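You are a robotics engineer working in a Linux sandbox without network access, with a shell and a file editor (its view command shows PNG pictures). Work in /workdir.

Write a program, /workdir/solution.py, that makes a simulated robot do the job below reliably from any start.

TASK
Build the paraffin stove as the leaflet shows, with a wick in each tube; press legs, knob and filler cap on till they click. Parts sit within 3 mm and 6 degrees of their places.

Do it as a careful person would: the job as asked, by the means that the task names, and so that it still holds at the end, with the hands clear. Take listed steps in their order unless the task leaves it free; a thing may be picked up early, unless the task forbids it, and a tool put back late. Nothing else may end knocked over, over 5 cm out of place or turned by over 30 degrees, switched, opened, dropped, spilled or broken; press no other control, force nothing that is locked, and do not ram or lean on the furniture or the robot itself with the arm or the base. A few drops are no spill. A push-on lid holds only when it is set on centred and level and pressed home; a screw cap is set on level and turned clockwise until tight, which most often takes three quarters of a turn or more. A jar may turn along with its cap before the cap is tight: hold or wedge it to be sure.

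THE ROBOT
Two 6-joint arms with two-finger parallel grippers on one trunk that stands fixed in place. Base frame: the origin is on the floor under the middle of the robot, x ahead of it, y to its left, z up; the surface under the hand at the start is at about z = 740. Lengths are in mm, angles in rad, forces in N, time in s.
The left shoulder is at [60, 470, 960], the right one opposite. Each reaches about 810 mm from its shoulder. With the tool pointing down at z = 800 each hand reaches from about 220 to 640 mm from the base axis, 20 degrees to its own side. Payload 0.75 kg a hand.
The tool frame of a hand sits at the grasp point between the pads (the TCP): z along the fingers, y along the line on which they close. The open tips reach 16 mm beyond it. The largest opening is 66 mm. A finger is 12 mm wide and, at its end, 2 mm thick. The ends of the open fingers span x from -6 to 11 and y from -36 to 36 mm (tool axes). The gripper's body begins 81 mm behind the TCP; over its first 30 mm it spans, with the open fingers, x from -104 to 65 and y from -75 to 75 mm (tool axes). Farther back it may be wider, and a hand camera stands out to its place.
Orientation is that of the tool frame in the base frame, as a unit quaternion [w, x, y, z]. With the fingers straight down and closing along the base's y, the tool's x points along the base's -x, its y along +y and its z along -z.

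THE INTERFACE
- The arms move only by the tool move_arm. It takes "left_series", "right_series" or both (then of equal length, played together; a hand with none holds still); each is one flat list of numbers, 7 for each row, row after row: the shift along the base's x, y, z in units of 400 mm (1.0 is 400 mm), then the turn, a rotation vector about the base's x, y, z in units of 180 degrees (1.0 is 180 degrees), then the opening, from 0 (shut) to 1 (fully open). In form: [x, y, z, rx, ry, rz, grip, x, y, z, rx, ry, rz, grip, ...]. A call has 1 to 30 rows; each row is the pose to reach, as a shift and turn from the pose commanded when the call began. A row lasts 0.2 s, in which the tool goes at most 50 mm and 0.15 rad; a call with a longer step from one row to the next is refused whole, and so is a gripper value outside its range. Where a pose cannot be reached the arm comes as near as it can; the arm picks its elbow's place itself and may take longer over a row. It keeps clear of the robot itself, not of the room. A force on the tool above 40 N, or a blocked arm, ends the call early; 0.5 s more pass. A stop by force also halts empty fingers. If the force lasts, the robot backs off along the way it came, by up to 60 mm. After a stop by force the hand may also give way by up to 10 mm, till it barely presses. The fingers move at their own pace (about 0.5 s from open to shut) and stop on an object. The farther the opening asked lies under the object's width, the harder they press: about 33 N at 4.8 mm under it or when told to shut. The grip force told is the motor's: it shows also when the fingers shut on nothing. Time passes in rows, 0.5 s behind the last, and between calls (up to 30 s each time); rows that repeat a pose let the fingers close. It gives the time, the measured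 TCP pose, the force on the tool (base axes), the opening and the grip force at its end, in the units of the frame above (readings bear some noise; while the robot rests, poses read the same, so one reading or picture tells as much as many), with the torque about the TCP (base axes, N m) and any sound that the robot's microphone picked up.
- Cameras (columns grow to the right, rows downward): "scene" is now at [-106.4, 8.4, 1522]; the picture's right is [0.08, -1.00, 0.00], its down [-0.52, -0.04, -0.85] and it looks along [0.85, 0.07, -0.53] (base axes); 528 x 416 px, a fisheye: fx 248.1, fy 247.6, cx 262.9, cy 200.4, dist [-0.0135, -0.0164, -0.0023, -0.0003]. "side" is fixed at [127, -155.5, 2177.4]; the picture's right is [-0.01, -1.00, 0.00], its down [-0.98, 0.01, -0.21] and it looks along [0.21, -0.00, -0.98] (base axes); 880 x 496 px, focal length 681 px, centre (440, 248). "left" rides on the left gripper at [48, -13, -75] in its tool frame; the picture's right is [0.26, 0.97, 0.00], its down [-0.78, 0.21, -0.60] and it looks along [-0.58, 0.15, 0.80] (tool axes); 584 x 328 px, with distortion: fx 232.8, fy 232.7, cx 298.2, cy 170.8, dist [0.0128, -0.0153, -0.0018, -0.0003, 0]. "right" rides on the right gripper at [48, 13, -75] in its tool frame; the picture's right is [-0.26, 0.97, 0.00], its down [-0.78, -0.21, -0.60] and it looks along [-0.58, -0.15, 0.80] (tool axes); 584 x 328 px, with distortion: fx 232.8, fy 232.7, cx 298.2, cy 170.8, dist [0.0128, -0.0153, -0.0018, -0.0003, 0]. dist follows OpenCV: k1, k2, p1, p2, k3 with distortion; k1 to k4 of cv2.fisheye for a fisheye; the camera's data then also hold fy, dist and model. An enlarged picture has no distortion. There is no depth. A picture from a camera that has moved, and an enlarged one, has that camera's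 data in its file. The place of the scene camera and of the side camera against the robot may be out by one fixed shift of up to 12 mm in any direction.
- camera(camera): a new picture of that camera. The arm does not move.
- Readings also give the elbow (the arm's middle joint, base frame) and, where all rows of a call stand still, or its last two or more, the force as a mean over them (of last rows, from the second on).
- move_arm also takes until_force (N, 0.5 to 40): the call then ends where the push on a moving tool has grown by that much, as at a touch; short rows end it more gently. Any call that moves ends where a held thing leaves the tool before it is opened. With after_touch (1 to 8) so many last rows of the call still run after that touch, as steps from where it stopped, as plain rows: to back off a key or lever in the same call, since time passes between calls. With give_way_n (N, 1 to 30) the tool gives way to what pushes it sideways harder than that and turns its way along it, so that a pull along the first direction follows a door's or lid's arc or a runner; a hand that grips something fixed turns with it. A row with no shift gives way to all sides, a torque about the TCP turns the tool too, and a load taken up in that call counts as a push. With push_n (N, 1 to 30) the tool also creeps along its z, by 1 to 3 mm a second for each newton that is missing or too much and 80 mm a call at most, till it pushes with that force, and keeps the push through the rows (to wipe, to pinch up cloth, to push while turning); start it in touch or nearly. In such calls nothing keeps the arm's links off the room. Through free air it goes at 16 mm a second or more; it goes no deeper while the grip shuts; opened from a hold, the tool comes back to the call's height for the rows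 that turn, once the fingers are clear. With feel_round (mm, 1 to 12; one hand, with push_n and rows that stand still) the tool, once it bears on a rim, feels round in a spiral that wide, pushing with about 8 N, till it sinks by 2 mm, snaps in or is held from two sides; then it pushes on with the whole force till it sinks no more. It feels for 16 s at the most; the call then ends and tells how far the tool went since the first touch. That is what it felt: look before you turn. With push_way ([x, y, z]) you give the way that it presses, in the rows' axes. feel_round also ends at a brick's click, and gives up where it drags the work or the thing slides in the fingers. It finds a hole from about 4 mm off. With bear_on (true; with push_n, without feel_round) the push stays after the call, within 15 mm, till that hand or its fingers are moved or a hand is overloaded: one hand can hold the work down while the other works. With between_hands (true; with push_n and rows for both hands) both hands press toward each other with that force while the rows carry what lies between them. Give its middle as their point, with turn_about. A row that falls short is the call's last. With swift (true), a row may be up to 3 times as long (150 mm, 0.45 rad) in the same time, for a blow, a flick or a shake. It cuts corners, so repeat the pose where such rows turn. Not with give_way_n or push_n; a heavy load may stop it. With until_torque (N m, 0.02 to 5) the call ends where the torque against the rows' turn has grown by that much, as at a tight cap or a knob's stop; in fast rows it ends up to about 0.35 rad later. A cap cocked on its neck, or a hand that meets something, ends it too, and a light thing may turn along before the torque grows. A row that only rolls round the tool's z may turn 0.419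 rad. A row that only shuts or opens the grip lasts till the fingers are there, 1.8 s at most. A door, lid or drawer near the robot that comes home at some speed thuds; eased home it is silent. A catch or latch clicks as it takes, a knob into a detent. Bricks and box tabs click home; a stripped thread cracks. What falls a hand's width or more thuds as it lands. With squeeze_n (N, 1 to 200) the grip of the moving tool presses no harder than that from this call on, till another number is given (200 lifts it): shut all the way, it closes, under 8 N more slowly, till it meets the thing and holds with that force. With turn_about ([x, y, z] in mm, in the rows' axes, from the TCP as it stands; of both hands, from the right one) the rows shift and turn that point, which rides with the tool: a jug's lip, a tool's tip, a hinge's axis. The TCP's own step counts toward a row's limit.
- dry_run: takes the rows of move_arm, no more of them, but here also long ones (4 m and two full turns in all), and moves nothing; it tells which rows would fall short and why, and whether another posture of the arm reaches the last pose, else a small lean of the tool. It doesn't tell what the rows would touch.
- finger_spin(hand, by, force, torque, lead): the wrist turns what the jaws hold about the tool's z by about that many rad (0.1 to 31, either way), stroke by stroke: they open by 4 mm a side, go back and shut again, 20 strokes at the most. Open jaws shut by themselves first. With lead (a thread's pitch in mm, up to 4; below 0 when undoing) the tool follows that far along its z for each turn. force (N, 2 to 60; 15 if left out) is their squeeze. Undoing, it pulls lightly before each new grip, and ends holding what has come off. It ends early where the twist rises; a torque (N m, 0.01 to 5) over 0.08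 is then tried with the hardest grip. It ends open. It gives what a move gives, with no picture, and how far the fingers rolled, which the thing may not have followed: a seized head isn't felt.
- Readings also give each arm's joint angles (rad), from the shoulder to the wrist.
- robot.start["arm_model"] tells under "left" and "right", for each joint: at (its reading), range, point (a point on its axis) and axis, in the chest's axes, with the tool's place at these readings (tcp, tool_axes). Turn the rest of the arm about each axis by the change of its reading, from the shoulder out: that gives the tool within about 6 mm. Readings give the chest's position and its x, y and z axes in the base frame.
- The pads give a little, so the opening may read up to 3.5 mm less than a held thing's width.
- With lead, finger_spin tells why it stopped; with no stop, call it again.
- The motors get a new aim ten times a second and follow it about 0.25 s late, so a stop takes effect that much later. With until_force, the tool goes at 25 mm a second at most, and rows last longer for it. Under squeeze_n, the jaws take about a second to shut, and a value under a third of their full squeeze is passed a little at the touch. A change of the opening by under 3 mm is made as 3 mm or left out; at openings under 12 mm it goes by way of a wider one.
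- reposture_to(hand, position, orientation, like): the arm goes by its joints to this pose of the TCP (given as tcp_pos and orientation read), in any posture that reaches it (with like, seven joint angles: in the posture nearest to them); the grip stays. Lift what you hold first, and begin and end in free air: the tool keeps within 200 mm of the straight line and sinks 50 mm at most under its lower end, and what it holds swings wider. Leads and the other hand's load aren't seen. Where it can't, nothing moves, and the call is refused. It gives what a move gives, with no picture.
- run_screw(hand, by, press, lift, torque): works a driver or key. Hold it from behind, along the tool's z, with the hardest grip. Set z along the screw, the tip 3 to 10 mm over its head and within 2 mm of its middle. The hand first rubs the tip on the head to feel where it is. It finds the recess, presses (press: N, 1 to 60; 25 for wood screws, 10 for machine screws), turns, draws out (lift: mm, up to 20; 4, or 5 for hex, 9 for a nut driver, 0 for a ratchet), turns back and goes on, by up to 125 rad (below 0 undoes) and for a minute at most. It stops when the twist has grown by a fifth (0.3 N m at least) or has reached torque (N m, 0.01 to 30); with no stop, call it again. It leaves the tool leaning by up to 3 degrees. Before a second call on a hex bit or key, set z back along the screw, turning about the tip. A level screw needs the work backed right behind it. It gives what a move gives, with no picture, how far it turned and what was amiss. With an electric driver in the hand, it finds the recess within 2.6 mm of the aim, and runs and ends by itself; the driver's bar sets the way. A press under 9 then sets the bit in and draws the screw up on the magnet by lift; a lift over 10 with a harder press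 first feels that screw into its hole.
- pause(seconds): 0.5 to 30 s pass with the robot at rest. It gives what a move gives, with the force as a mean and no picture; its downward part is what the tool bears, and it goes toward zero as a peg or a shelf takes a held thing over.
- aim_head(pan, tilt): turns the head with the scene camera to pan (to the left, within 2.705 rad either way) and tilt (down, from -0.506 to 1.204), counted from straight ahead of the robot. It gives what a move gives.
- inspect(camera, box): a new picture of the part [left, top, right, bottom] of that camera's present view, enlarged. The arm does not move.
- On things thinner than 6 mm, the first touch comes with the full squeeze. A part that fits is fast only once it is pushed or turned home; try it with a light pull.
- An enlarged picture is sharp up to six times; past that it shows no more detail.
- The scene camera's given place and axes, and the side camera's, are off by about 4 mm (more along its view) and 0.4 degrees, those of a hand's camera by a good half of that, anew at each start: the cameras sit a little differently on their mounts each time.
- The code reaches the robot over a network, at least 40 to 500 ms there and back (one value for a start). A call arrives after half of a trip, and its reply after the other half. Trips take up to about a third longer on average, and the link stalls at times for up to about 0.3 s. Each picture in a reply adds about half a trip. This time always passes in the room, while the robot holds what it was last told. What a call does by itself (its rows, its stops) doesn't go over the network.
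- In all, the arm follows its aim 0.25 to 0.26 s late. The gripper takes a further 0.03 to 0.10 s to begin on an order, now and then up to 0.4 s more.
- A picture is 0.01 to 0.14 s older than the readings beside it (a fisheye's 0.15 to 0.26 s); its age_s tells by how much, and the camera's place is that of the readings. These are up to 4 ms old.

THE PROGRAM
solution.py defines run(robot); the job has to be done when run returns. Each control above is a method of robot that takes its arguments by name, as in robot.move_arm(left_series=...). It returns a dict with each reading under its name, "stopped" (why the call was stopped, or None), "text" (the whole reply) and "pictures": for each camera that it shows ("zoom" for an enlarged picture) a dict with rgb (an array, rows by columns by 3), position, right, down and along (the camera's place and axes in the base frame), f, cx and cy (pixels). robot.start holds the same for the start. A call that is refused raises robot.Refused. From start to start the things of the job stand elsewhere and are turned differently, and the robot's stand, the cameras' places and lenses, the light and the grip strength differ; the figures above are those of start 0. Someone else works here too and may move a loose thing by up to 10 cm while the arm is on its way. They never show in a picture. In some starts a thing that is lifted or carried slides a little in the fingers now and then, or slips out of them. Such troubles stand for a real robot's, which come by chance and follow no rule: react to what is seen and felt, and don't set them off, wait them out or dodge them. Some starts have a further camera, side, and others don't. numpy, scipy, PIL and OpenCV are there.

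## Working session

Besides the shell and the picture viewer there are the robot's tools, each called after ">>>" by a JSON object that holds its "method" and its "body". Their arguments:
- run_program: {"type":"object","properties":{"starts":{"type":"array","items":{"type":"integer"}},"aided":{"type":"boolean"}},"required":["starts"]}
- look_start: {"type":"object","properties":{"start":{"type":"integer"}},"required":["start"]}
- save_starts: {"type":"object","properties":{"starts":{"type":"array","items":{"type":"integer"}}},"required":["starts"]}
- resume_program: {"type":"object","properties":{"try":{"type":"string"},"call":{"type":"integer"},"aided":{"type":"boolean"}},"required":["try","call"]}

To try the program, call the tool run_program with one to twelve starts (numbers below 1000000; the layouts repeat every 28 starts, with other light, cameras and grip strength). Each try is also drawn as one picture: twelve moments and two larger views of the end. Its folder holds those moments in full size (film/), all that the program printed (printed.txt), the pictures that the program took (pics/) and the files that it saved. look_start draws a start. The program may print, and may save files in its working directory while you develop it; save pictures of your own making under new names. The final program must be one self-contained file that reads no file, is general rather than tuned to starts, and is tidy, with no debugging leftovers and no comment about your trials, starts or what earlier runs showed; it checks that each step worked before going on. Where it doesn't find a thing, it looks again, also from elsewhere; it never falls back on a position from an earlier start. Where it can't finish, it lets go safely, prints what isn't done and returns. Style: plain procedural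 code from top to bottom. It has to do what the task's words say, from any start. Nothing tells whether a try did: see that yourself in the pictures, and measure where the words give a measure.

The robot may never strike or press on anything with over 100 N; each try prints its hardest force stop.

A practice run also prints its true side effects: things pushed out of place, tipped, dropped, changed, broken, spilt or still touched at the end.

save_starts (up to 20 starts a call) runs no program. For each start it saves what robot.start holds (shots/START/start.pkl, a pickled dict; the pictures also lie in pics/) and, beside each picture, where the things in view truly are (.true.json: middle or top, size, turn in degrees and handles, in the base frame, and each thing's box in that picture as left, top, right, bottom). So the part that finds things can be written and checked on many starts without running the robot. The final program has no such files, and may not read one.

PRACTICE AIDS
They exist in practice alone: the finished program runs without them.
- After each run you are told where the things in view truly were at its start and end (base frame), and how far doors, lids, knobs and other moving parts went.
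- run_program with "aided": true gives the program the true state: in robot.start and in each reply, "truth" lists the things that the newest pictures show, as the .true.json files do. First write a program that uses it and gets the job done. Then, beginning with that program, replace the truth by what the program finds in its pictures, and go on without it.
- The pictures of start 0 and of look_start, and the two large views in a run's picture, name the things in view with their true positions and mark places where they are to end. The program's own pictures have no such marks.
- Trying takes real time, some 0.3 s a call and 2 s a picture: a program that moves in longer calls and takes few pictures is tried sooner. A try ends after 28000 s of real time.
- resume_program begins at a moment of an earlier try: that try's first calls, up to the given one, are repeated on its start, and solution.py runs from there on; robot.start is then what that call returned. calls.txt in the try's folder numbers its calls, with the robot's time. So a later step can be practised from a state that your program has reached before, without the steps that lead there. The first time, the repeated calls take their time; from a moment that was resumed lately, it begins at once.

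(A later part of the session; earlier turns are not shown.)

>>> {"method": "run_program", "body": {"starts": [0,20]}}

```text
start 0: the program ran to its end; ended at 874 s after 577 calls; force stops 3, the hardest at 40 N; side effects: none; picture: runs/025_start0/film.png
truly, at the start (base frame, mm): stove tank middle [482.0, -171.0, 819.0], turned -90.0 degrees; glass fibre wick middle [320.0, 164.0, 793.0], turned -90.0 degrees; glass fibre wick middle [320.0, 128.0, 793.0], turned -90.0 degrees; glass fibre wick middle [320.0, 92.0, 793.0], turned -90.0 degrees; glass fibre wick middle [320.0, 56.0, 793.0], turned -90.0 degrees; glass fibre wick middle [365.0, 164.0, 793.0], turned -90.0 degrees; glass fibre wick middle [365.0, 128.0, 793.0], turned -90.0 degrees; glass fibre wick middle [365.0, 92.0, 793.0], turned -90.0 degrees; glass fibre wick middle [365.0, 56.0, 793.0], turned -90.0 degrees; inner sleeve middle [415.0, -346.0, 794.0], turned -90.0 degrees; outer sleeve middle [398.0, -492.0, 797.0], turned 93.0 degrees; wind shield middle [579.0, -466.0, 798.0], turned 98.0 degrees; flame spreader middle [325.0, -371.0, 766.0], turned -90.0 degrees; pot stand middle [510.0, 84.0, 775.0], turned -90.0 degrees; stove leg middle [320.0, 4.0, 840.0], turned -90.0 degrees; stove leg middle [320.0, -36.0, 840.0], turned -90.0 degrees
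truly, at the end (base frame, mm): stove tank middle [482.0, -171.0, 819.0], turned -90.0 degrees; glass fibre wick middle [449.0, -185.0, 855.0], turned -138.0 degrees; glass fibre wick middle [501.0, -135.0, 855.0], turned -119.0 degrees; glass fibre wick middle [520.0, -157.0, 855.0], turned -106.0 degrees; glass fibre wick middle [521.0, -186.0, 855.0], turned -120.0 degrees; glass fibre wick middle [449.0, -156.0, 855.0], turned -111.0 degrees; glass fibre wick middle [471.0, -135.0, 855.0], turned -107.0 degrees; glass fibre wick middle [470.0, -206.0, 855.0], turned -125.0 degrees; glass fibre wick middle [499.0, -207.0, 855.0], turned -107.0 degrees; inner sleeve middle [486.0, -171.0, 920.0], turned -72.0 degrees; outer sleeve middle [486.0, -171.0, 923.0], turned 121.0 degrees; wind shield middle [486.0, -172.0, 924.0], turned 127.0 degrees; flame spreader middle [486.0, -171.0, 969.0], turned -91.0 degrees; pot stand middle [510.0, 84.0, 775.0], turned -90.0 degrees; stove leg middle [320.0, 4.0, 840.0], turned -90.0 degrees; stove leg middle [321.0, -36.0, 840.0], turned -87.0 degrees
1] sc 0.89 n 43 [-2.57 -1.03  1.29] [-0.66  1.21  0.01]
[535]   fit229 STOVE [535] sc 0.82 n 110 [ 0.06  0.56 -0.1 ] [ 0.14 -0.02  0.56]
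[535]   fit230 LEG [531, 535] sc 0.86 n 78 [-2.7  -0.3   0.82] [-0.04  1.3  -0.03]
[539]   fit231 STOVE [539] sc 0.79 n 188 [ 0.16 -0.    0.46] [0.32 0.26 0.69]
[539]   fit232 LEG [531, 535, 539] sc 0.87 n 135 [-3.13  0.68  0.98] [-0.32  1.16  0.1 ]
[539] measure [-4.06  0.   35.29] [0.83 0.31]
[541] enter True [-0.68 -0.48 13.36] [ 0.12 -0.  ] [0.6, 0.9, -1.6]
[543] SOUND heard: snap
[544] press True [-0.41  2.91  0.3 ] [-0.14 -0.22]
[546] === DONE leg 15 time 788.6 real 1171.2
[546] state s15_546
[551]   fit233 LEG [551] sc 0.56 n 88 [ 0.65 -0.83  0.3 ] [ 0.17 -0.14 -0.  ]
[553]   fit234 LEG [551, 553] sc 0.56 n 184 [-0.45 -0.08  0.77] [ 0.03 -0.19 -0.  ]
[556] STOPPED move_arm stopped in row 5 (right hand): the held thing left the tool; the commanded pose is now the measured one
trying again: the leg has slipped out of the fingers
[566]   fit235 BOARD [561, 562, 563, 564, 565, 566] sc 0.90 n 289 [-0.69  0.15 -0.01] [-0.    0.01 -0.14]
[566]   fit236 LEG [563] sc 0.79 n 79 [4.73 0.04 0.2 ] [-0.37 -3.86  0.  ]
[566]   fit237 LEG [561] sc 0.83 n 50 [ 0.96  0.2  -1.05] [4.74 0.24 1.31]
[566]   fit238 LEG [561] sc 0.80 n 54 [ 0.95  0.13 -0.95] [ 2.78  0.18 -0.16]
[566]   fit239 LEG [561] sc 0.80 n 58 [ 1.06  0.1  -1.  ] [ 2.14  0.15 -0.52]
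[566]   fit240 LEG [563] sc 0.85 n 90 [-2.33  0.18 -2.71] [ -1.24 -16.37  -0.03]
[566] search leg [336. -36. 837.] [ 0.28 -0.02 -0.96]
[570]   fit241 LEG [570] sc 0.24 n 115 [-4.61 -6.66 -1.01] [5.24 1.98 1.49]
[570]   fit242 LEG [570] sc 0.17 n 117 [-4.68 -5.22 -0.84] [6.41 1.96 1.84]
[574]   fit243 LEG [574] sc 0.71 n 79 [-12.1   -0.43  -1.87] [-1.82 17.06 -0.92]
[574]   fit244 LEG [574] sc 0.74 n 89 [-11.92   0.47   0.04] [ 1.35 16.24  0.03]
trying again: the leg cannot be gripped where it is
trying again: the leg cannot be gripped where it is
trying again: the leg cannot be gripped where it is
trying again: the leg cannot be gripped where it is
trying again: the leg cannot be gripped where it is
trying again: the leg cannot be gripped where it is
trying again: the leg cannot be gripped where it is
trying again: the leg cannot be gripped where it is
trying again: the leg cannot be gripped where it is
stopped: the leg could not be fitted; not fitted: leg, leg, pot stand
[577] real time 1318.41 {'reposture_to': 395, 'aim_head': 1, 'camera': 1, 'inspect': 120, 'move_arm': 663} fits 28.05

start 20: the program ran to its end; ended at 418 s after 239 calls; force stops 0; side effects: none; picture: runs/025_start20/film.png
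truly, at the start (base frame, mm): stove tank middle [530.0, -20.0, 819.0], turned -90.0 degrees; glass fibre wick middle [368.0, 315.0, 793.0], turned -90.0 degrees; glass fibre wick middle [368.0, 279.0, 793.0], turned -90.0 degrees; glass fibre wick middle [368.0, 243.0, 793.0], turned -90.0 degrees; glass fibre wick middle [368.0, 207.0, 793.0], turned -90.0 degrees; glass fibre wick middle [413.0, 315.0, 793.0], turned -90.0 degrees; glass fibre wick middle [413.0, 279.0, 793.0], turned -90.0 degrees; glass fibre wick middle [413.0, 243.0, 793.0], turned -90.0 degrees; glass fibre wick middle [413.0, 207.0, 793.0], turned -90.0 degrees; inner sleeve middle [331.0, 0.0, 794.0], turned 8.0 degrees; outer sleeve middle [476.0, -427.0, 793.0], turned 15.0 degrees; wind shield middle [657.0, -268.0, 798.0], turned -21.0 degrees; flame spreader middle [391.0, -222.0, 766.0], turned 0.0 degrees; pot stand middle [558.0, 235.0, 775.0], turned -90.0 degrees; stove leg middle [368.0, 155.0, 840.0], turned -90.0 degrees; stove leg middle [368.0, 115.0, 840.0], turned -90.0 degrees
truly, at the end (base frame, mm): stove tank middle [530.0, -20.0, 819.0], turned -90.0 degrees; glass fibre wick middle [368.0, 315.0, 793.0], turned -90.0 degrees; glass fibre wick middle [368.0, 279.0, 793.0], turned -90.0 degrees; glass fibre wick middle [368.0, 243.0, 793.0], turned -90.0 degrees; glass fibre wick middle [368.0, 207.0, 793.0], turned -90.0 degrees; glass fibre wick middle [413.0, 315.0, 793.0], turned -90.0 degrees; glass fibre wick middle [413.0, 279.0, 793.0], turned -90.0 degrees; glass fibre wick middle [413.0, 243.0, 793.0], turned -90.0 degrees; glass fibre wick middle [413.0, 207.0, 793.0], turned -90.0 degrees; inner sleeve middle [331.0, 0.0, 794.0], turned 8.0 degrees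; outer sleeve middle [476.0, -427.0, 793.0], turned 15.0 degrees; wind shield middle [657.0, -268.0, 798.0], turned -21.0 degrees; flame spreader middle [391.0, -222.0, 766.0], turned 0.0 degrees; pot stand middle [558.0, 235.0, 775.0], turned -90.0 degrees; stove leg middle [368.0, 155.0, 840.0], turned -90.0 degrees; stove leg middle [368.0, 115.0, 840.0], turned -90.0 degrees
p 1 time 329.4 real 323.41
[199] state s1_199
[203]   fit99 KNOB [203] sc 0.25 n 123 [ 6.    6.43 -1.09] [13.71 40.99  3.52]
[203]   fit100 KNOB [203] sc 0.24 n 128 [5.81 5.16 1.43] [ 5.71 14.41  1.61]
[207]   fit101 KNOB [207] sc 0.21 n 69 [-2.45  7.63 -0.96] [ 1.45 18.41 -0.37]
[207]   fit102 KNOB [207] sc 0.53 n 124 [-0.64  4.93 -1.09] [-16.9    5.16  -7.27]
[211]   fit103 KNOB [211] sc 0.44 n 124 [ 1.06 -0.9  -2.23] [-12.75  -2.55  -2.88]
[211]   fit104 KNOB [211] sc 0.43 n 122 [ 1.04 -0.82 -2.06] [-5.31  3.88 -3.19]
trying again: the knob lies otherwise than it seemed
[216]   fit105 KNOB [216] sc 0.47 n 124 [-0.24  0.68  0.89] [ 0.82  6.19 -4.17]
[216]   fit106 KNOB [216] sc 0.47 n 122 [ 0.88 -0.9   0.62] [-2.43  3.7  -3.58]
[218]   fit107 KNOB [216, 218] sc 0.44 n 255 [0.59 0.2  1.89] [ 0.72  0.83 -0.44]
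[218]   fit108 KNOB [216, 218] sc 0.44 n 249 [ 1.12 -1.53 -0.47] [-4.03 -2.41  0.89]
[221] STOPPED move_arm stopped in row 3 (left hand): the held thing left the tool; the commanded pose is now the measured one
trying again: the knob has slipped out of the fingers
[232]   fit109 BOARD [227, 228, 229, 230, 231, 232] sc 0.85 n 219 [-0.73  0.05  0.  ] [ 0.   0.  -0.1]
[232]   fit110 KNOB [229] sc 0.45 n 22 [1.35 1.96 1.06] [-10.53  -2.75  12.58]
[232]   fit111 KNOB [228] sc 0.29 n 34 [-0.88  1.41 -0.08] [ 3.73 -1.04 14.71]
[232]   fit112 KNOB [228] sc 0.44 n 38 [-2.07 -6.32 -0.11] [-1.16  0.28  2.45]
[232]   fit113 KNOB [227] sc 0.59 n 16 [-3.07 -7.14 -0.13] [ 3.03 -1.29 -3.22]
[232]   fit114 KNOB [228] sc 0.00 n 0 [0. 0. 0.] [0. 0. 0.]
[232] search knob [418. 157. 763.] [-0.45  0.87 -0.19]
[237]   fit115 KNOB [237] sc 0.87 n 123 [-4.86 -2.13 -0.88] [8.04 5.84 7.77]
[237]   fit116 KNOB [237] sc 0.74 n 105 [-3.41 -4.74 -1.28] [8.04 5.86 7.85]
trying again: the knob cannot be gripped where it is
trying again: the knob cannot be gripped where it is
trying again: the knob cannot be gripped where it is
trying again: the knob cannot be gripped where it is
trying again: the knob cannot be gripped where it is
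trying again: the knob cannot be gripped where it is
trying again: the knob cannot be gripped where it is
trying again: the knob cannot be gripped where it is
stopped: the knob could not be fitted; not fitted: knob, wick, wick, wick, wick, wick, wick, wick, wick, inner sleeve, outer sleeve, wind shield, flame spreader, leg, leg, leg, pot stand
[239] real time 469.96 {'reposture_to': 211, 'aim_head': 1, 'camera': 1, 'inspect': 37, 'move_arm': 95} fits 9.91
```

```bash
cd /workdir && wc -l src/*.py dev/*.py && cat build.sh lp.sh && cat src/a_core.py src/b_shapes.py
```

```text
   152 src/a_core.py
   185 src/b_shapes.py
   251 src/c_vision.py
   308 src/d_motion.py
    78 src/dbg.py
    79 src/e_calib.py
   254 src/f_find.py
   169 src/g_plan.py
   365 src/h_work.py
   143 src/i_main.py
    34 dev/common.py
    24 dev/e1.py
    19 dev/e2.py
    12 dev/e3.py
    29 dev/e4.py
    22 dev/e5.py
    18 dev/e6.py
    24 dev/e7.py
     7 dev/e8.py
     6 dev/e9.py
    38 dev/exp0.py
    18 dev/exp1.py
     4 dev/full.py
  2239 total
#!/bin/bash
cd /workdir; cat src/[a-z]_*.py src/dbg.py > lib.py
[ -n "$1" ] && cat lib.py dev/common.py $1 > solution.py
python3 -c "import ast;ast.parse(open('solution.py').read())"
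#!/bin/bash
# compact print of the last run
cd /workdir; d=${2:-$(ls -d runs/*/ | tail -1)}; cut -c1-150 $d/printed.txt | grep -v "STOVE.*sc 0.[5-9]" | grep -v "state s" | grep -v "${1:-XXXX}"
"""Builds the paraffin stove: knob, filler cap, wicks, sleeves, wind shield, flame spreader, legs and pot stand.

All places are measured by fitting edge models of the parts to the pictures. Both arms are first calibrated on the
tank. One hand then carries a part while the other hand's camera watches it go in. Poses are 4 x 4 matrices in mm.
"""
import cv2
import numpy as np
from scipy.optimize import least_squares
from scipy.spatial.transform import Rotation


class Record:
    """A bundle of named values."""

    def __init__(self, **values):
        vars(self).update(values)


class Trouble(Exception):
    """A step did not work out."""


DEG = np.pi / 180
UP = np.array([0., 0., 1.])
RNG = np.random.default_rng(0)
WORLD = Record(robot=None, arms=[], things=[], built=[], tank=None, board=None, table=None, scene=None,
               scene_fix=np.eye(4), views=[], worker=None, current=None, doubtful=False)


# ---------------------------------------------------------------- poses

def shift(x, y=None, z=None):
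    p = np.asarray(x, float) if y is None else np.stack(np.broadcast_arrays(x, y, z), -1)
    T = np.tile(np.eye(4), p.shape[:-1] + (1, 1))
    T[..., :3, 3] = p
    return T


def spin(axis, angle):
    angle = np.asarray(angle, float)
    T = np.tile(np.eye(4), angle.shape + (1, 1))
    i, j = (axis + 1) % 3, (axis + 2) % 3
    T[..., i, i] = T[..., j, j] = np.cos(angle)
    T[..., j, i] = np.sin(angle)
    T[..., i, j] = -np.sin(angle)
    return T


def twist(x, pivot=np.zeros(3)):
    """Turns by the rotation vector x[3:] about the pivot and shifts by x[:3]."""
    T = np.eye(4)
    T[:3, :3] = Rotation.from_rotvec(x[3:]).as_matrix()
    T[:3, 3] = x[:3] + pivot - T[:3, :3] @ pivot
    return T


def gap(A, B, point=np.zeros(3)):
    """Shift of a body's point and turn of the body on the way from pose B to pose A."""
    return np.r_[carry(A, point) - carry(B, point), Rotation.from_matrix(A[:3, :3] @ B[:3, :3].T).as_rotvec()]


def inv(T):
    return np.linalg.inv(T)


def carry(T, points):
    points = np.asarray(points, float)
    if points.ndim == 1:
        return T[..., :3, :3] @ points + T[..., :3, 3]
    return points @ np.swapaxes(T[..., :3, :3], -1, -2) + T[..., None, :3, 3]


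def norm(v):
    return np.linalg.norm(v, axis=-1)


def unit(v):
    return v / (norm(v)[..., None] + 1e-12)


def polar(radius, angle, z=0.):
    return np.stack(np.broadcast_arrays(radius * np.cos(angle), radius * np.sin(angle), z), -1)


def swing(a, b, pivot):
    """The smallest turn about the pivot that takes direction a to direction b."""
    axis = np.cross(a, b)
    return twist(np.r_[0, 0, 0, unit(axis) * np.arctan2(norm(axis), a @ b)], pivot)


# ---------------------------------------------------------------- arm kinematics

JOINTS = [0, 1, 3, 4, 5, 6]
LOWEST = np.array([-1.9, -1.3, 0.35, -2.7, -1.75, -2.95])
HIGHEST = np.array([1.9, 1.15, 2.9, 2.7, 2.0, 2.95])
ELBOW = np.array([59.55, 0., 300.])
FOREARM, HAND, LONGEST = 300., 199.74, 592.
PAD = np.array([4., 0., 10.])
STIFFNESS = np.array([157., 200., 350., 50., 117., 25.])


def links(arm, q):
    """Upper arm, forearm and tool as the robot itself reckons them."""
    q = np.asarray(q)
    upper = shift(arm.shoulder) @ spin(2, q[..., 0]) @ spin(1, q[..., 1])
    fore = upper @ shift(ELBOW) @ spin(1, q[..., 2])
    wrist = fore @ shift(FOREARM * UP) @ spin(2, q[..., 3]) @ spin(1, q[..., 4]) @ spin(2, q[..., 5])
    return upper, fore, wrist @ shift(HAND * UP)


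def tool_pose(arm, q=None):
    """Where the tool truly is."""
    return arm.base @ links(arm, (arm.q if q is None else q) + arm.offset)[2]


def solve_read(arm, T, bend):
    """Joint angles for tool poses as the robot reckons them; bend is the sign of the wrist's pitch."""
    w = carry(T, -HAND * UP) - arm.shoulder
    d, upper = np.minimum(norm(w), 605.), norm(ELBOW)
    lean = np.arctan2(norm(w[..., :2]), w[..., 2])
    q1 = np.arctan2(w[..., 1], w[..., 0])
    q2 = lean - np.arccos(np.clip((upper ** 2 + d * d - FOREARM ** 2) / (2 * upper * d), -1, 1))
    q2 = q2 - np.arctan2(ELBOW[0], ELBOW[2])
    q3 = lean + np.arccos(np.clip((FOREARM ** 2 + d * d - upper ** 2) / (2 * FOREARM * d), -1, 1)) - q2
    M = spin(1, -q2 - q3) @ spin(2, -q1) @ T
    return np.stack([q1, q2, q3, np.arctan2(bend * M[..., 1, 2], bend * M[..., 0, 2]),
                     bend * np.arccos(np.clip(M[..., 2, 2], -1, 1)),
                     np.arctan2(bend * M[..., 2, 1], -bend * M[..., 2, 0])], -1)


def solve(arm, T, bend=None):
    """Joint angles that bring the tool truly to T."""
    bend = np.sign(arm.q[4] + arm.offset[4]) if bend is None else bend
    return solve_read(arm, inv(arm.base) @ T, bend) - arm.offset


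def stretch(q):
    """Distance from shoulder to wrist."""
    fold = q[..., 2] - np.arctan2(ELBOW[0], ELBOW[2])
    return np.sqrt(ELBOW @ ELBOW + FOREARM ** 2 + 2 * norm(ELBOW) * FOREARM * np.cos(fold))


def reachable(q, spare=0.):
    inside = ((q > LOWEST + spare) & (q < HIGHEST - spare)).all(-1)
    return inside & (stretch(q) < LONGEST - 100 * spare) & (np.abs(q[..., 4]) > 0.17 + spare)


def jacobian(arm, q, point=np.zeros(3)):
    here = links(arm, q)[2]
    return np.array([gap(T, here, point) for T in links(arm, q + 1e-5 * np.eye(6))[2]]).T * 1e5


# ---------------------------------------------------------------- shapes

def tube(inner, outer, low, high, x=0., y=0.):
    return shift(x, y, (low + high) / 2), (outer, outer, (high - low) / 2), inner


def block(x0, x1, y0, y1, low, high, turn=0.):
    centre = shift((x0 + x1) / 2, (y0 + y1) / 2, (low + high) / 2)
    return spin(2, turn) @ centre, ((x1 - x0) / 2, (y1 - y0) / 2, (high - low) / 2), -1.


def frame_lines(x0, x1, y0, y1, z):
    corners = [(x0, y0, z), (x1, y0, z), (x1, y1, z), (x0, y1, z)]
    return [(corners[i - 1], corners[i]) for i in range(4)]


def model(solids, rings=(), sides=(), lines=(), wires=(), colour=None):
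    """Solids block the way and the view. Rings (radius, z, x, y), the outlines of upright round walls
    (radius, low, high, x, y), lines and rolled rims (radius, z) are what shows as edges. Beads stand for the
    part while it is carried."""
    beads = []
    for T, half, inner in solids:
        for z in np.linspace(-half[2], half[2], int(half[2] / 11) + 2):
            if inner < 0:
                beads.append(carry(T, [[x, y, z] for x in (-half[0], 0, half[0]) for y in (-half[1], half[1])]))
                continue
            for r in [half[0]] + ([inner] if half[0] - 20 > inner > 20 else []):
                beads.append(carry(T, polar(r, np.linspace(0, 2 * np.pi, int(r / 3.3) + 4, endpoint=False), z)))
    beads = np.vstack(beads)
    return Record(solids=solids, rings=[(*r, 0, 0)[:4] for r in rings], sides=[(*s, 0, 0)[:5] for s in sides],
                  lines=np.array(lines, float).reshape(-1, 2, 3), wires=[(*w, 0, 0)[:4] for w in wires], colour=colour,
                  beads=beads, middle=(beads.min(0) + beads.max(0)) / 2, height=beads[:, 2].max(), radius=norm(beads[:, :2]).max())


TUBES = polar(38.5, (22.5 + 45 * np.arange(8)) * DEG)[:, :2]
SOCKETS = polar(88., np.array([0, 120, 240]) * DEG)[:, :2]
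NECK, PIN = np.array([46., -79.7]), np.array([-108., 0.])
FINS = np.array([60, 180, 300]) * DEG

TANK = model(
    [tube(0, 112, 0, 44), tube(0, 104, 44, 54), tube(0, 85, 54, 61), tube(0, 74.5, 123, 126), tube(73, 74.5, 126, 132),
     tube(52.5, 54, 126, 132), tube(0, 21, 126, 135), tube(0, 25, 126, 130), tube(7.8, 11, 54, 74, *NECK),
     tube(0, 3, 88, 102, *PIN), block(-119, -20, -6.5, 6.5, 85, 88)]
    + [tube(4.25, 6.8, 60, 128.5, *p) for p in TUBES] + [tube(5.25, 8.9, 54, 84, *p) for p in SOCKETS],
    rings=[(21, 135), (74.5, 132), (74.5, 123), (54, 132), (54, 126), (7.7, 74, *NECK), (10.9, 72.8, *NECK),
           (2, 102, *PIN), (3, 88, *PIN)]
    + [(r, z, *p) for p in TUBES for r, z in ((4.25, 126.8), (6.8, 128.5))]
    + [(r, z, *p) for p in SOCKETS for r, z in ((5.25, 82.7), (8.9, 84))],
    sides=[(112, 10, 30), (11, 62, 72, *NECK), (3, 89, 100, *PIN)] + [(8.9, 66, 82, *p) for p in SOCKETS],
    lines=frame_lines(-119, -20, -6.5, 6.5, 87.8))
WICK = model([tube(0, 4, 0, 83)], rings=[(3, 83), (3, 0)], sides=[(3.95, 1, 82)], colour='white')
LEG = model([tube(0, 5, 0, 166), tube(0, 3, 166, 177)], rings=[(2, 177), (5, 166), (4, 0)],
            sides=[(5, 1, 166), (3, 167, 176)])
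KNOB = model([tube(0, 9.5, 0, 21), tube(0, 6.3, 21, 24)], rings=[(9.5, 0), (9.5, 21), (6.3, 24), (4, 0)],
             sides=[(9.5, 0, 21)], colour='red')
CAP = model([tube(0, 14.5, 0, 14.8), tube(0, 13.6, 14.8, 16)], rings=[(14.5, 0), (12, 0), (14.5, 14.8), (13.6, 16)],
            sides=[(14.6, 0, 14.8)], colour='yellow')
INNER, OUTER, SHIELD = (model([tube(r - 0.6, r + 0.2, 0, h - 1)], sides=[(r, 4, h - 4)], wires=[(r, 1.2), (r, h - 1.2)])
                        for r, h in ((27.6, 85), (48.5, 90), (69.1, 92)))
SPREADER = model([tube(0, 25, 0, 8), tube(0, 29.5, 8, 10.4), tube(0, 7, 10.4, 26.4), tube(0, 5.5, 26.4, 28)],
                 rings=[(25, 1.2), (29.5, 8), (29.5, 10.4), (7, 10.4), (7, 26.4), (5.5, 28)], sides=[(7, 11, 26)])
STAND = model([tube(56, 100, 0, 4)] + [block(46.5, 97.5, -3, 3, 4, 23.5, a) for a in FINS],
              rings=[(100, 4), (56, 4), (100, 0), (56, 0)] + [(3.6, 4, *p) for p in SOCKETS],
              lines=[carry(spin(2, a), [[x, y, z], [97.5, y, z]])
                     for a in FINS for y in (-3, 3) for x, z in ((56, 4), (46.5, 23.5))]
              + [carry(spin(2, a), [[x, y, 4], [x, y, 23.5]]) for a in FINS for y in (-3, 3) for x in (46.5, 97.5)])
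SLENDER = (WICK, LEG)
WICK_HOLES = [(x, y) for y in (-54, -18, 18, 54) for x in (-22.5, 22.5)]
LEG_HOLES = [(0, y) for y in (-40, 0, 40)]
WICK_RACK = model([block(-35, 35, -68, 68, 0, 30)], rings=[(3, 83, *p) for p in WICK_HOLES],
                  sides=[(4, 31, 82, *p) for p in WICK_HOLES], lines=frame_lines(-35, 35, -68, 68, 30))
LEG_RACK = model([block(-14, 14, -56, 56, 0, 40)], rings=[(2.5, 177, *p) for p in LEG_HOLES],
                 sides=[(5, 41, 166, *p) for p in LEG_HOLES], lines=frame_lines(-14, 14, -56, 56, 40))
BATTENS = model([block(-85, 85, y - 5, y + 5, -12, 0) for y in (-40, 40)])
BOARD = model([block(-205, 135, -375, 379, -12, 0)], lines=frame_lines(-205, 135, -375, 379, 0))
TABLE = model([block(-240, 600, -800, 800, -60, -12), block(165, 400, -130, 600, -12, 330)])
CART = model([block(-400, 150, -600, 600, 0, 840)])

GRIPPER = np.array([(x, y, -87, 14) for x in (-6, 6) for y in np.linspace(-62, 62, 7)]
                   + [(x, y, z, 5.5) for x in (-14, 14) for y in (-72, -58, 58, 72) for z in (-77, -97)]
                   + [(x, side * y, -90, 10) for x, y in ((-19, 60), (-25, 42), (-28, 20)) for side in (1, -1)]
                   + [(x, y, z, 17) for x, z in ((-90, -110), (-72, -118)) for y in (-10, 10)]
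                   + [(-45, 0, -121, 18), (-7, 0, -118, 28), (0, 0, -155, 36), (0, 0, -192, 37)], float)


def finger_edges(z):
    """Back edge, front edge, inner face and outer face of a shut finger at z in the tool frame."""
    return (np.interp(z, [-75, -66, 16], [-26, -31, -1]), np.interp(z, [-75, -62, -50, -39, 16], [18, 30, 32, 22, 10]),
            0.102 * (16 - z), np.minimum(2 + 0.38 * (16 - z), 27))


def finger_balls():
    balls = []
    for z in (15, 11, 5, -3, -13, -26, -40, -54, -69):
        back, front, inner, outer = finger_edges(z)
        r = (outer - inner) / 2
        balls += [(x, side * (inner + r), z, r) for x in np.linspace(back + .7 * r, front - .7 * r, 3) for side in (1, -1)]
    return np.array(balls)


FINGERS = finger_balls()


def hand_balls(arm, width):
    fingers = FINGERS + np.outer(np.sign(FINGERS[:, 1]), [0, width / 2, 0, 0])
    lens = arm.mount[:3, 3]
    return np.vstack([fingers, GRIPPER, [(*(lens + [4, 0, -7]), 14), (*(lens + [-17, 0, -11]), 8)]])


def arm_balls(arm, q, width=None, load=None):
    """Balls (x, y, z, radius) that cover hand, forearm, upper arm and load, for any number of postures."""
    upper, fore, tool = (arm.base @ T for T in links(arm, q + arm.offset))
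    groups = [(tool, hand_balls(arm, arm.width if width is None else width)),
              (fore, np.array([(0, 0, z, 44 if z == 0 else 34) for z in np.linspace(0, 280, 8)])),
              (upper, np.array([(0, 0, z, 44) for z in np.linspace(0, 300, 7)] + [(0, 0, -50, 70)]))]
    if load is not None:
        groups.append((tool, np.c_[load, np.zeros(len(load))]))
    centres = np.concatenate([carry(T, balls[:, :3]) for T, balls in groups], -2)
    return centres, np.concatenate([balls[:, 3] for _, balls in groups])


def pack(bodies):
    """Solids of the bodies (model, pose), as arrays."""
    solids = [(T @ S, half, inner) for shape, T in bodies for S, half, inner in shape.solids]
    into = inv(np.array([s[0] for s in solids]))
    return Record(turn=into[:, :3, :3].transpose(2, 1, 0).reshape(3, -1).astype(np.float32),
                  move=into[:, :3, 3].T.astype(np.float32), half=np.array([s[1] for s in solids], np.float32).T,
                  inner=np.array([s[2] for s in solids], np.float32))


def pose_of(thing):
    return tool_pose(thing.arm) @ thing.hold if thing.arm else thing.pose


def room(*without):
    """All that is known to stand about, but for the things named."""
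    bodies = [(t.shape, pose_of(t)) for t in WORLD.things if t.pose is not None and t not in without]
    return pack(bodies + [(CART, np.eye(4))])


def screens(*without):
    """What may stand in the way of a view."""
    return room(WORLD.board, WORLD.table, *without)


def local(points, solids):
    return (points.astype(np.float32) @ solids.turn).reshape(points.shape[:-1] + solids.move.shape) + solids.move


def distance(points, solids):
    """Distance from each point to the nearest solid."""
    flat, out = points.reshape(-1, 3), []
    for i in range(0, len(flat), 2000):
        p = local(flat[i:i + 2000], solids)
        r, d = np.sqrt(p[:, 0] ** 2 + p[:, 1] ** 2), np.abs(p) - solids.half
        wall = np.maximum(np.where(solids.inner > 0, solids.inner - r, -99), r - solids.half[0])
        d[:, 0] = np.where(solids.inner < 0, d[:, 0], wall)
        d[:, 1, solids.inner >= 0] = -99
        out.append((np.sqrt((np.maximum(d, 0) ** 2).sum(1)) + np.minimum(d.max(1), 0)).min(1))
    return np.concatenate(out).reshape(points.shape[:-1])


def blocked(points, eye, solids, skin=0.6):
    """Which points lie behind a solid, seen from the eye."""
    o = local(points, solids)
    d = local(eye, solids) - o + 1e-6
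    half = solids.half - np.array([[skin / 2], [skin / 2], [skin / 3]])
    a, b = (-half - o) / d, (half - o) / d
    near = np.maximum(np.minimum(a, b).max(1), skin / norm(points - eye)[:, None])
    far = np.minimum(np.maximum(a, b).min(1), 1)
    closest = np.clip(-(o[:, :2] * d[:, :2]).sum(1) / (d[:, :2] ** 2).sum(1), near, far)
    r_min, r_near, r_far = (np.hypot(o[:, 0] + t * d[:, 0], o[:, 1] + t * d[:, 1]) for t in (closest, near, far))
    in_wall = (r_min < half[0]) & (np.maximum(r_near, r_far) > solids.inner + skin / 2)
    return ((near < far) & ((solids.inner < 0) | in_wall)).any(1)


def shaded(points, eye, centres, radii):
    """Which points lie behind one of the balls, seen from the eye."""
    keep = norm(centres - eye) > radii + 4
    c, reach = centres[keep] - eye, norm(points - eye)[:, None]
    along = unit(points - eye) @ c.T
    t = np.clip(along, 0, reach)
    return ((c * c).sum(1) - 2 * t * along + t * t < (radii[keep] + 1.5) ** 2).any(1)
```

```bash
cd /workdir && cat src/c_vision.py
```

```text
# ---------------------------------------------------------------- pictures

def picture_pose(p):
    T = shift(p['position'])
    T[:3, :3] = Rotation.from_matrix(np.array([p['right'], p['down'], p['along']], float).T).as_matrix()
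    return T


def develop(p, arm):
    """A picture with its lens, its place and the arms as they stood."""
    pic = Record(rgb=np.asarray(p['rgb']), arm=arm, given=picture_pose(p), f=np.array([p['f'], p.get('fy', p['f'])]),
                 centre=np.array([p['cx'], p['cy']]), lens=p.get('model'), dist=p.get('dist'), fields={},
                 doubt=0.4 if arm else 1.5, fix=np.eye(4))
    if arm:
        arm.q = settle_reading(arm, arm.q, pic.given @ inv(arm.given_mount), 0.1)
        pic.q = arm.q
    pic.stance = [(a, a.q, a.width) for a in WORLD.arms]
    return pic


def photograph(arm, box=None):
    """A new picture from a hand's camera or, with no arm given, from the scene camera."""
    name = arm.side if arm else 'scene'
    if box is None:
        return develop(listen(WORLD.robot.camera(camera=name))['pictures'][name], arm)
    return develop(listen(WORLD.robot.inspect(camera=name, box=[int(b) for b in box]))['pictures']['zoom'], arm)


def camera_pose(pic):
    return pic.fix @ (tool_pose(pic.arm, pic.q) @ pic.arm.mount if pic.arm else WORLD.scene_fix @ pic.given)


def pixels(pic, points, camera=None):
    p = carry(inv(camera_pose(pic) if camera is None else camera), points)
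    flat = p[..., :2] / np.maximum(p[..., 2:], 1e-3)
    r = np.minimum(norm(flat), 50)[..., None] + 1e-9
    if pic.lens == 'fisheye':
        a = np.arctan(r)
        flat = unit(flat) * a * np.polyval([*pic.dist[::-1], 1], a * a)
    elif pic.lens:
        k1, k2, p1, p2, k3 = pic.dist
        r2, x, y = np.minimum(r * r, 3.), flat[..., :1], flat[..., 1:]
        skew = np.concatenate([2 * p1 * x * y + p2 * (r2 + 2 * x * x), p1 * (r2 + 2 * y * y) + 2 * p2 * x * y], -1)
        flat = flat * np.polyval([k3, k2, k1, 1], r2) + skew * (r2 < 3)
    return pic.centre + pic.f * flat


def in_frame(pic, uv, border=3):
    return ((uv > border) & (uv < np.array(pic.rgb.shape[1::-1]) - 1 - border)).all(-1)


def zoom(arm, points, margin):
    """An enlarged picture that shows the points with so many mm around them."""
    whole = arm.whole if arm else WORLD.scene
    camera = tool_pose(arm) @ arm.mount if arm else camera_pose(whole)
    around = np.vstack([np.eye(3), -np.eye(3)]) * margin
    uv = pixels(whole, (np.reshape(points, (-1, 1, 3)) + around).reshape(-1, 3), camera)
    size = np.array(whole.rgb.shape[1::-1], float)
    low, high = np.clip(uv.min(0), 0, size), np.clip(uv.max(0), 0, size)
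    shape = size if arm else np.full(2, size[0])
    half = np.minimum(shape * np.clip(((high - low) / shape).max(), 1 / 6, 0.9), size) / 2
    middle = np.clip((low + high) / 2, half, size - half)
    return photograph(arm, np.r_[middle - half, middle + half].round())


def sample(image, uv):
    flat = np.clip(uv, -9, 9999).reshape(-1, 2).astype(np.float32)
    grid = np.resize(flat, (len(flat) // 1000 + 1, 1000, 2))
    values = cv2.remap(image, grid, None, cv2.INTER_LINEAR)
    return values.reshape(-1, *image.shape[2:])[:len(flat)].reshape(uv.shape[:-1] + image.shape[2:])


def edge_field(pic, blur):
    """Thin edges as vectors of twice their angle, spread over so many pixels."""
    if 'thin' not in pic.fields:
        tone = cv2.GaussianBlur(np.sqrt(pic.rgb.astype(np.float32) + 4), (0, 0), 0.9)
        gx, gy = cv2.Sobel(tone, -1, 1, 0) / 8, cv2.Sobel(tone, -1, 0, 1) / 8
        z = ((gx + 1j * gy) ** 2).sum(2)
        strength, angle = np.abs(z).astype(np.float32), np.angle(z) / 2
        here = np.dstack(np.meshgrid(np.arange(z.shape[1]), np.arange(z.shape[0])))
        step = np.dstack([np.cos(angle), np.sin(angle)])
        crest = (strength >= sample(strength, here + step)) & (strength >= sample(strength, here - step))
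        pic.grain = 3 * np.sqrt(np.percentile(strength, 35)) + 0.04
        z = z * crest / (strength + pic.grain ** 2)
        pic.fields.update(tone=tone, thin=np.dstack([z.real, z.imag]).astype(np.float32))
    if blur not in pic.fields:
        pic.fields[blur] = cv2.GaussianBlur(pic.fields['thin'], (0, 0), blur) * np.float32(2.5 * blur)
    return pic.fields[blur]


def edge_score(pic, uv, normals, blur):
    doubled = np.stack([normals[..., 0] ** 2 - normals[..., 1] ** 2, 2 * normals[..., 0] * normals[..., 1]], -1)
    return np.clip((sample(edge_field(pic, blur), uv) * doubled).sum(-1), -0.3, 1)


def tint(shape, pic, uv):
    """How strongly the picture shows the model's colour at these pixels; above 0 is enough."""
    if shape.colour is None:
        return np.zeros(uv.shape[:-1])
    if shape.colour not in pic.fields:
        r, g, b = cv2.GaussianBlur(pic.rgb.astype(np.float32), (0, 0), 1.5).transpose(2, 0, 1)
        pic.fields[shape.colour] = {'red': (r - np.maximum(g, b)) / (r + 15) - 0.45,
                                    'yellow': (g - b - np.abs(r - g)) / (g + 15) - 0.25,
                                    'white': np.log((b + 10) / (cv2.blur(b, (61, 61)) + 10)) / 3}[shape.colour]
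    return np.clip(sample(pic.fields[shape.colour], uv), -0.5, 0.2)


def core(shape):
    """Some points inside a round, solid part."""
    return polar(0.4 * shape.radius, np.arange(7) * 2.4, np.linspace(0.2, 0.8, 7) * shape.height)


def outline(shape, eye, spacing):
    """Points on the model's edges with their directions, for an eye in the model's frame."""
    points, ways = [], []
    lines = list(shape.lines)
    for r, z, x, y in shape.rings:
        a = np.linspace(0, 2 * np.pi, int(np.clip(2 * np.pi * r / spacing, 6, 22 + r)), endpoint=False)
        points.append(polar(r, a, z) + [x, y, 0])
        ways.append(polar(1, a + np.pi / 2))
    for r, z, x, y in shape.wires:
        a = np.linspace(0, 2 * np.pi, int(np.clip(2 * np.pi * r / spacing, 6, 22 + r)), endpoint=False)
        wire = polar(r, a, z) + [x, y, 0]
        across = 1.2 * unit(np.cross(polar(1, a + np.pi / 2), wire - eye))
        points += [wire + across, wire - across]
        ways += [polar(1, a + np.pi / 2)] * 2
    for r, low, high, x, y in shape.sides:
        d = eye[:2] - [x, y]
        for a in np.arctan2(d[1], d[0]) + np.array([1, -1]) * np.arccos(min(1, r / (norm(d) + 1e-6))):
            lines.append(polar(r, a, np.array([low, high])) + [x, y, 0])
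    for a, b in lines:
        n = int(np.clip(norm(b - a) / spacing, 2, 40))
        points.append(a + np.outer((np.arange(n) + .5) / n, b - a))
        ways.append(np.tile(unit(b - a), (n, 1)))
    return np.vstack(points), np.vstack(ways)


def robot_balls(stance):
    balls = [arm_balls(arm, q, width) for arm, q, width in stance]
    return np.vstack([b[0] for b in balls]), np.concatenate([b[1] for b in balls])


def sightings(shape, T, pic, others):
    """The edge points that the picture should show, and how they move in it with the model's pose."""
    camera, pivot = camera_pose(pic), carry(T, shape.middle)
    eye = camera[:3, 3]
    scale = pic.f[0] / max(norm(pivot - eye), 50)
    points, ways = outline(shape, carry(inv(T), eye), 5 / scale)
    points, ways = carry(T, points), ways @ T[:3, :3].T
    keep = in_frame(pic, pixels(pic, points, camera)) & (np.abs((ways * unit(points - eye)).sum(1)) < 0.97)
    if others is not None:
        keep &= ~blocked(points, eye, pack([(shape, T)])) & ~blocked(points, eye, others)
        keep &= ~shaded(points, eye, *robot_balls(pic.stance))
    points, ways = points[keep], ways[keep]
    uv = pixels(pic, points, camera)
    slope = np.stack([pixels(pic, points + 0.01 * e, camera) - uv for e in np.eye(3)], -1) * 100
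    along = unit((slope @ ways[..., None])[..., 0])
    J = np.concatenate([slope, np.cross((points - pivot)[:, None], slope)], -1)
    return Record(pic=pic, uv=uv, normals=along[:, ::-1] * [1, -1], J=J, scale=scale, slip=pic.doubt * scale)


def slack(shifts, turns, point=None, axes=np.eye(3)):
    """How unsure a pose is: mm along and degrees about the axes, turning about the point or the model's middle."""
    return [(np.broadcast_to(shifts, 3), np.broadcast_to(turns, 3) * DEG, point, axes)]


def spread(slacks, pivot):
    columns = []
    for shifts, turns, point, axes in slacks:
        lever = np.zeros(3) if point is None else pivot - point
        columns += [np.r_[a * s, 0, 0, 0] for a, s in zip(axes.T, shifts)]
        columns += [np.r_[np.cross(a, lever), a] * t for a, t in zip(axes.T, turns)]
    return np.linalg.cholesky(np.transpose(columns) @ np.array(columns) + np.diag([1e-6] * 3 + [1e-10] * 3))


def stacked(seen, L):
    """Pixel shifts for all unknowns: the pose, and a small shift of each picture."""
    for i, s in enumerate(seen):
        s.A = np.concatenate([s.J @ L, np.zeros((len(s.uv), 2, 2 * len(seen)))], -1)
        s.A[:, :, 6 + 2 * i:8 + 2 * i] = s.slip * np.eye(2)
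    return np.vstack([(s.A * s.normals[..., None]).sum(1) for s in seen])


def climb(seen, L, start):
    """Random search from many guesses, on ever sharper edges, for the pose that suits the pictures best."""
    across = stacked(seen, L)
    metric, stride = across.T @ across / len(across), len(across) // 260 + 1

    def merit(x, blur):
        total = [edge_score(s.pic, s.uv[::stride] + np.tensordot(x, s.A[::stride], (-1, -1)), s.normals[::stride], blur)
                 for s in seen]
        return np.concatenate(total, -1).mean(-1) - 0.004 * (x * x).sum(-1)

    wander = np.sqrt(np.trace(metric))
    blurs = [b for b in (12, 6, 3, 1.5) if b < max(wander / 3.5, 3.1)]
    x = np.vstack([start, 1.2 * RNG.normal(size=(1500, len(start)))])
    x = x[np.r_[0, np.argsort(-merit(x, blurs[0]))[:31]]]
    for blur in blurs:
        step = np.linalg.cholesky(np.linalg.inv(metric / (0.6 * blur) ** 2 + 5 * np.eye(len(start))))
        for size in (1, 1, 0.7, 0.7, 0.4):
            tries = x[:, None] + size * RNG.normal(size=(len(x), 14, len(start))) @ step.T
            tries[:, 0] = x
            merits = merit(tries, blur)
            x = tries[np.arange(len(x)), merits.argmax(1)]
        x = x[np.argsort(-merits.max(1))[:max(8, len(x) * 2 // 3)]]
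    return x[0]


def nearest_edges(s, uv, reach):
    """For each point the way along its normal to the best edge nearby, and a weight."""
    edge_field(s.pic, 1.5)
    steps = np.arange(-reach - 1, reach + 1.01, 0.5)
    line = uv[:, None] + steps[:, None] * s.normals[:, None]
    tone = sum(sample(s.pic.fields['tone'], line + k * s.normals[:, None, ::-1] * [1, -1]) for k in (-1.5, 0, 1.5)) / 3
    g = norm(tone[:, 2:] - tone[:, :-2])
    left, mid, right = g[:, :-2], g[:, 1:-1], g[:, 2:]
    merit = mid * (mid >= left) * (mid >= right) * np.exp(-(steps[2:-2] / reach) ** 2 * 1.5)
    pick = np.arange(len(uv)), merit.argmax(1)
    bend = np.minimum(left[pick] - 2 * mid[pick] + right[pick], -1e-6)
    way = steps[2:-2][pick[1]] + 0.5 * np.clip(0.5 * (left[pick] - right[pick]) / bend, -1, 1)
    return way, (merit[pick] > 0) * mid[pick] ** 2 / (mid[pick] ** 2 + s.pic.grain ** 2) * in_frame(s.pic, uv)


def fit(shape, guess, slacks, pics, others):
    """The model's pose by the pictures, with a score from 0 to 1 for how well its edges are borne out."""
    pivot = carry(guess, shape.middle)
    L = spread(slacks, pivot)
    x, T = np.zeros(6 + 2 * len(pics)), guess
    for reach in (None, None, 3, 2, 2):
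        seen = [sightings(shape, T, pic, others) for pic in pics]
        if sum(len(s.uv) for s in seen) < 10:
            return Record(pose=guess, score=0., count=0, seen=seen)
        across = stacked(seen, L)
        for s in seen:
            s.uv = s.uv - s.A[..., :6] @ x[:6]
        if reach is None:
            x = climb(seen, L, x)
        else:
            found = [nearest_edges(s, s.uv + s.A @ x, reach) for s in seen]
            goal = across @ x + np.concatenate([f[0] for f in found])
            noise = np.concatenate([np.full(len(s.uv), np.hypot(0.5, 0.12 * s.scale)) for s in seen])
            for _ in range(6):
                weight = np.concatenate([f[1] for f in found]) / (noise ** 2 + (across @ x - goal) ** 2) / 3
                info = across.T @ (across * weight[:, None])
                x = np.linalg.solve(info + np.eye(len(x)), across.T @ (weight * goal))
        T = twist(L @ x[:6], pivot) @ guess
    scores = np.concatenate([edge_score(s.pic, s.uv + s.A @ x, s.normals, 1.5) for s in seen])
    return Record(pose=T, score=scores.mean(), count=len(scores), seen=seen, x=x, stray=norm(x[:6]),
                  cover=L @ np.linalg.inv(info + np.eye(len(x)))[:6, :6] @ L.T)
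```

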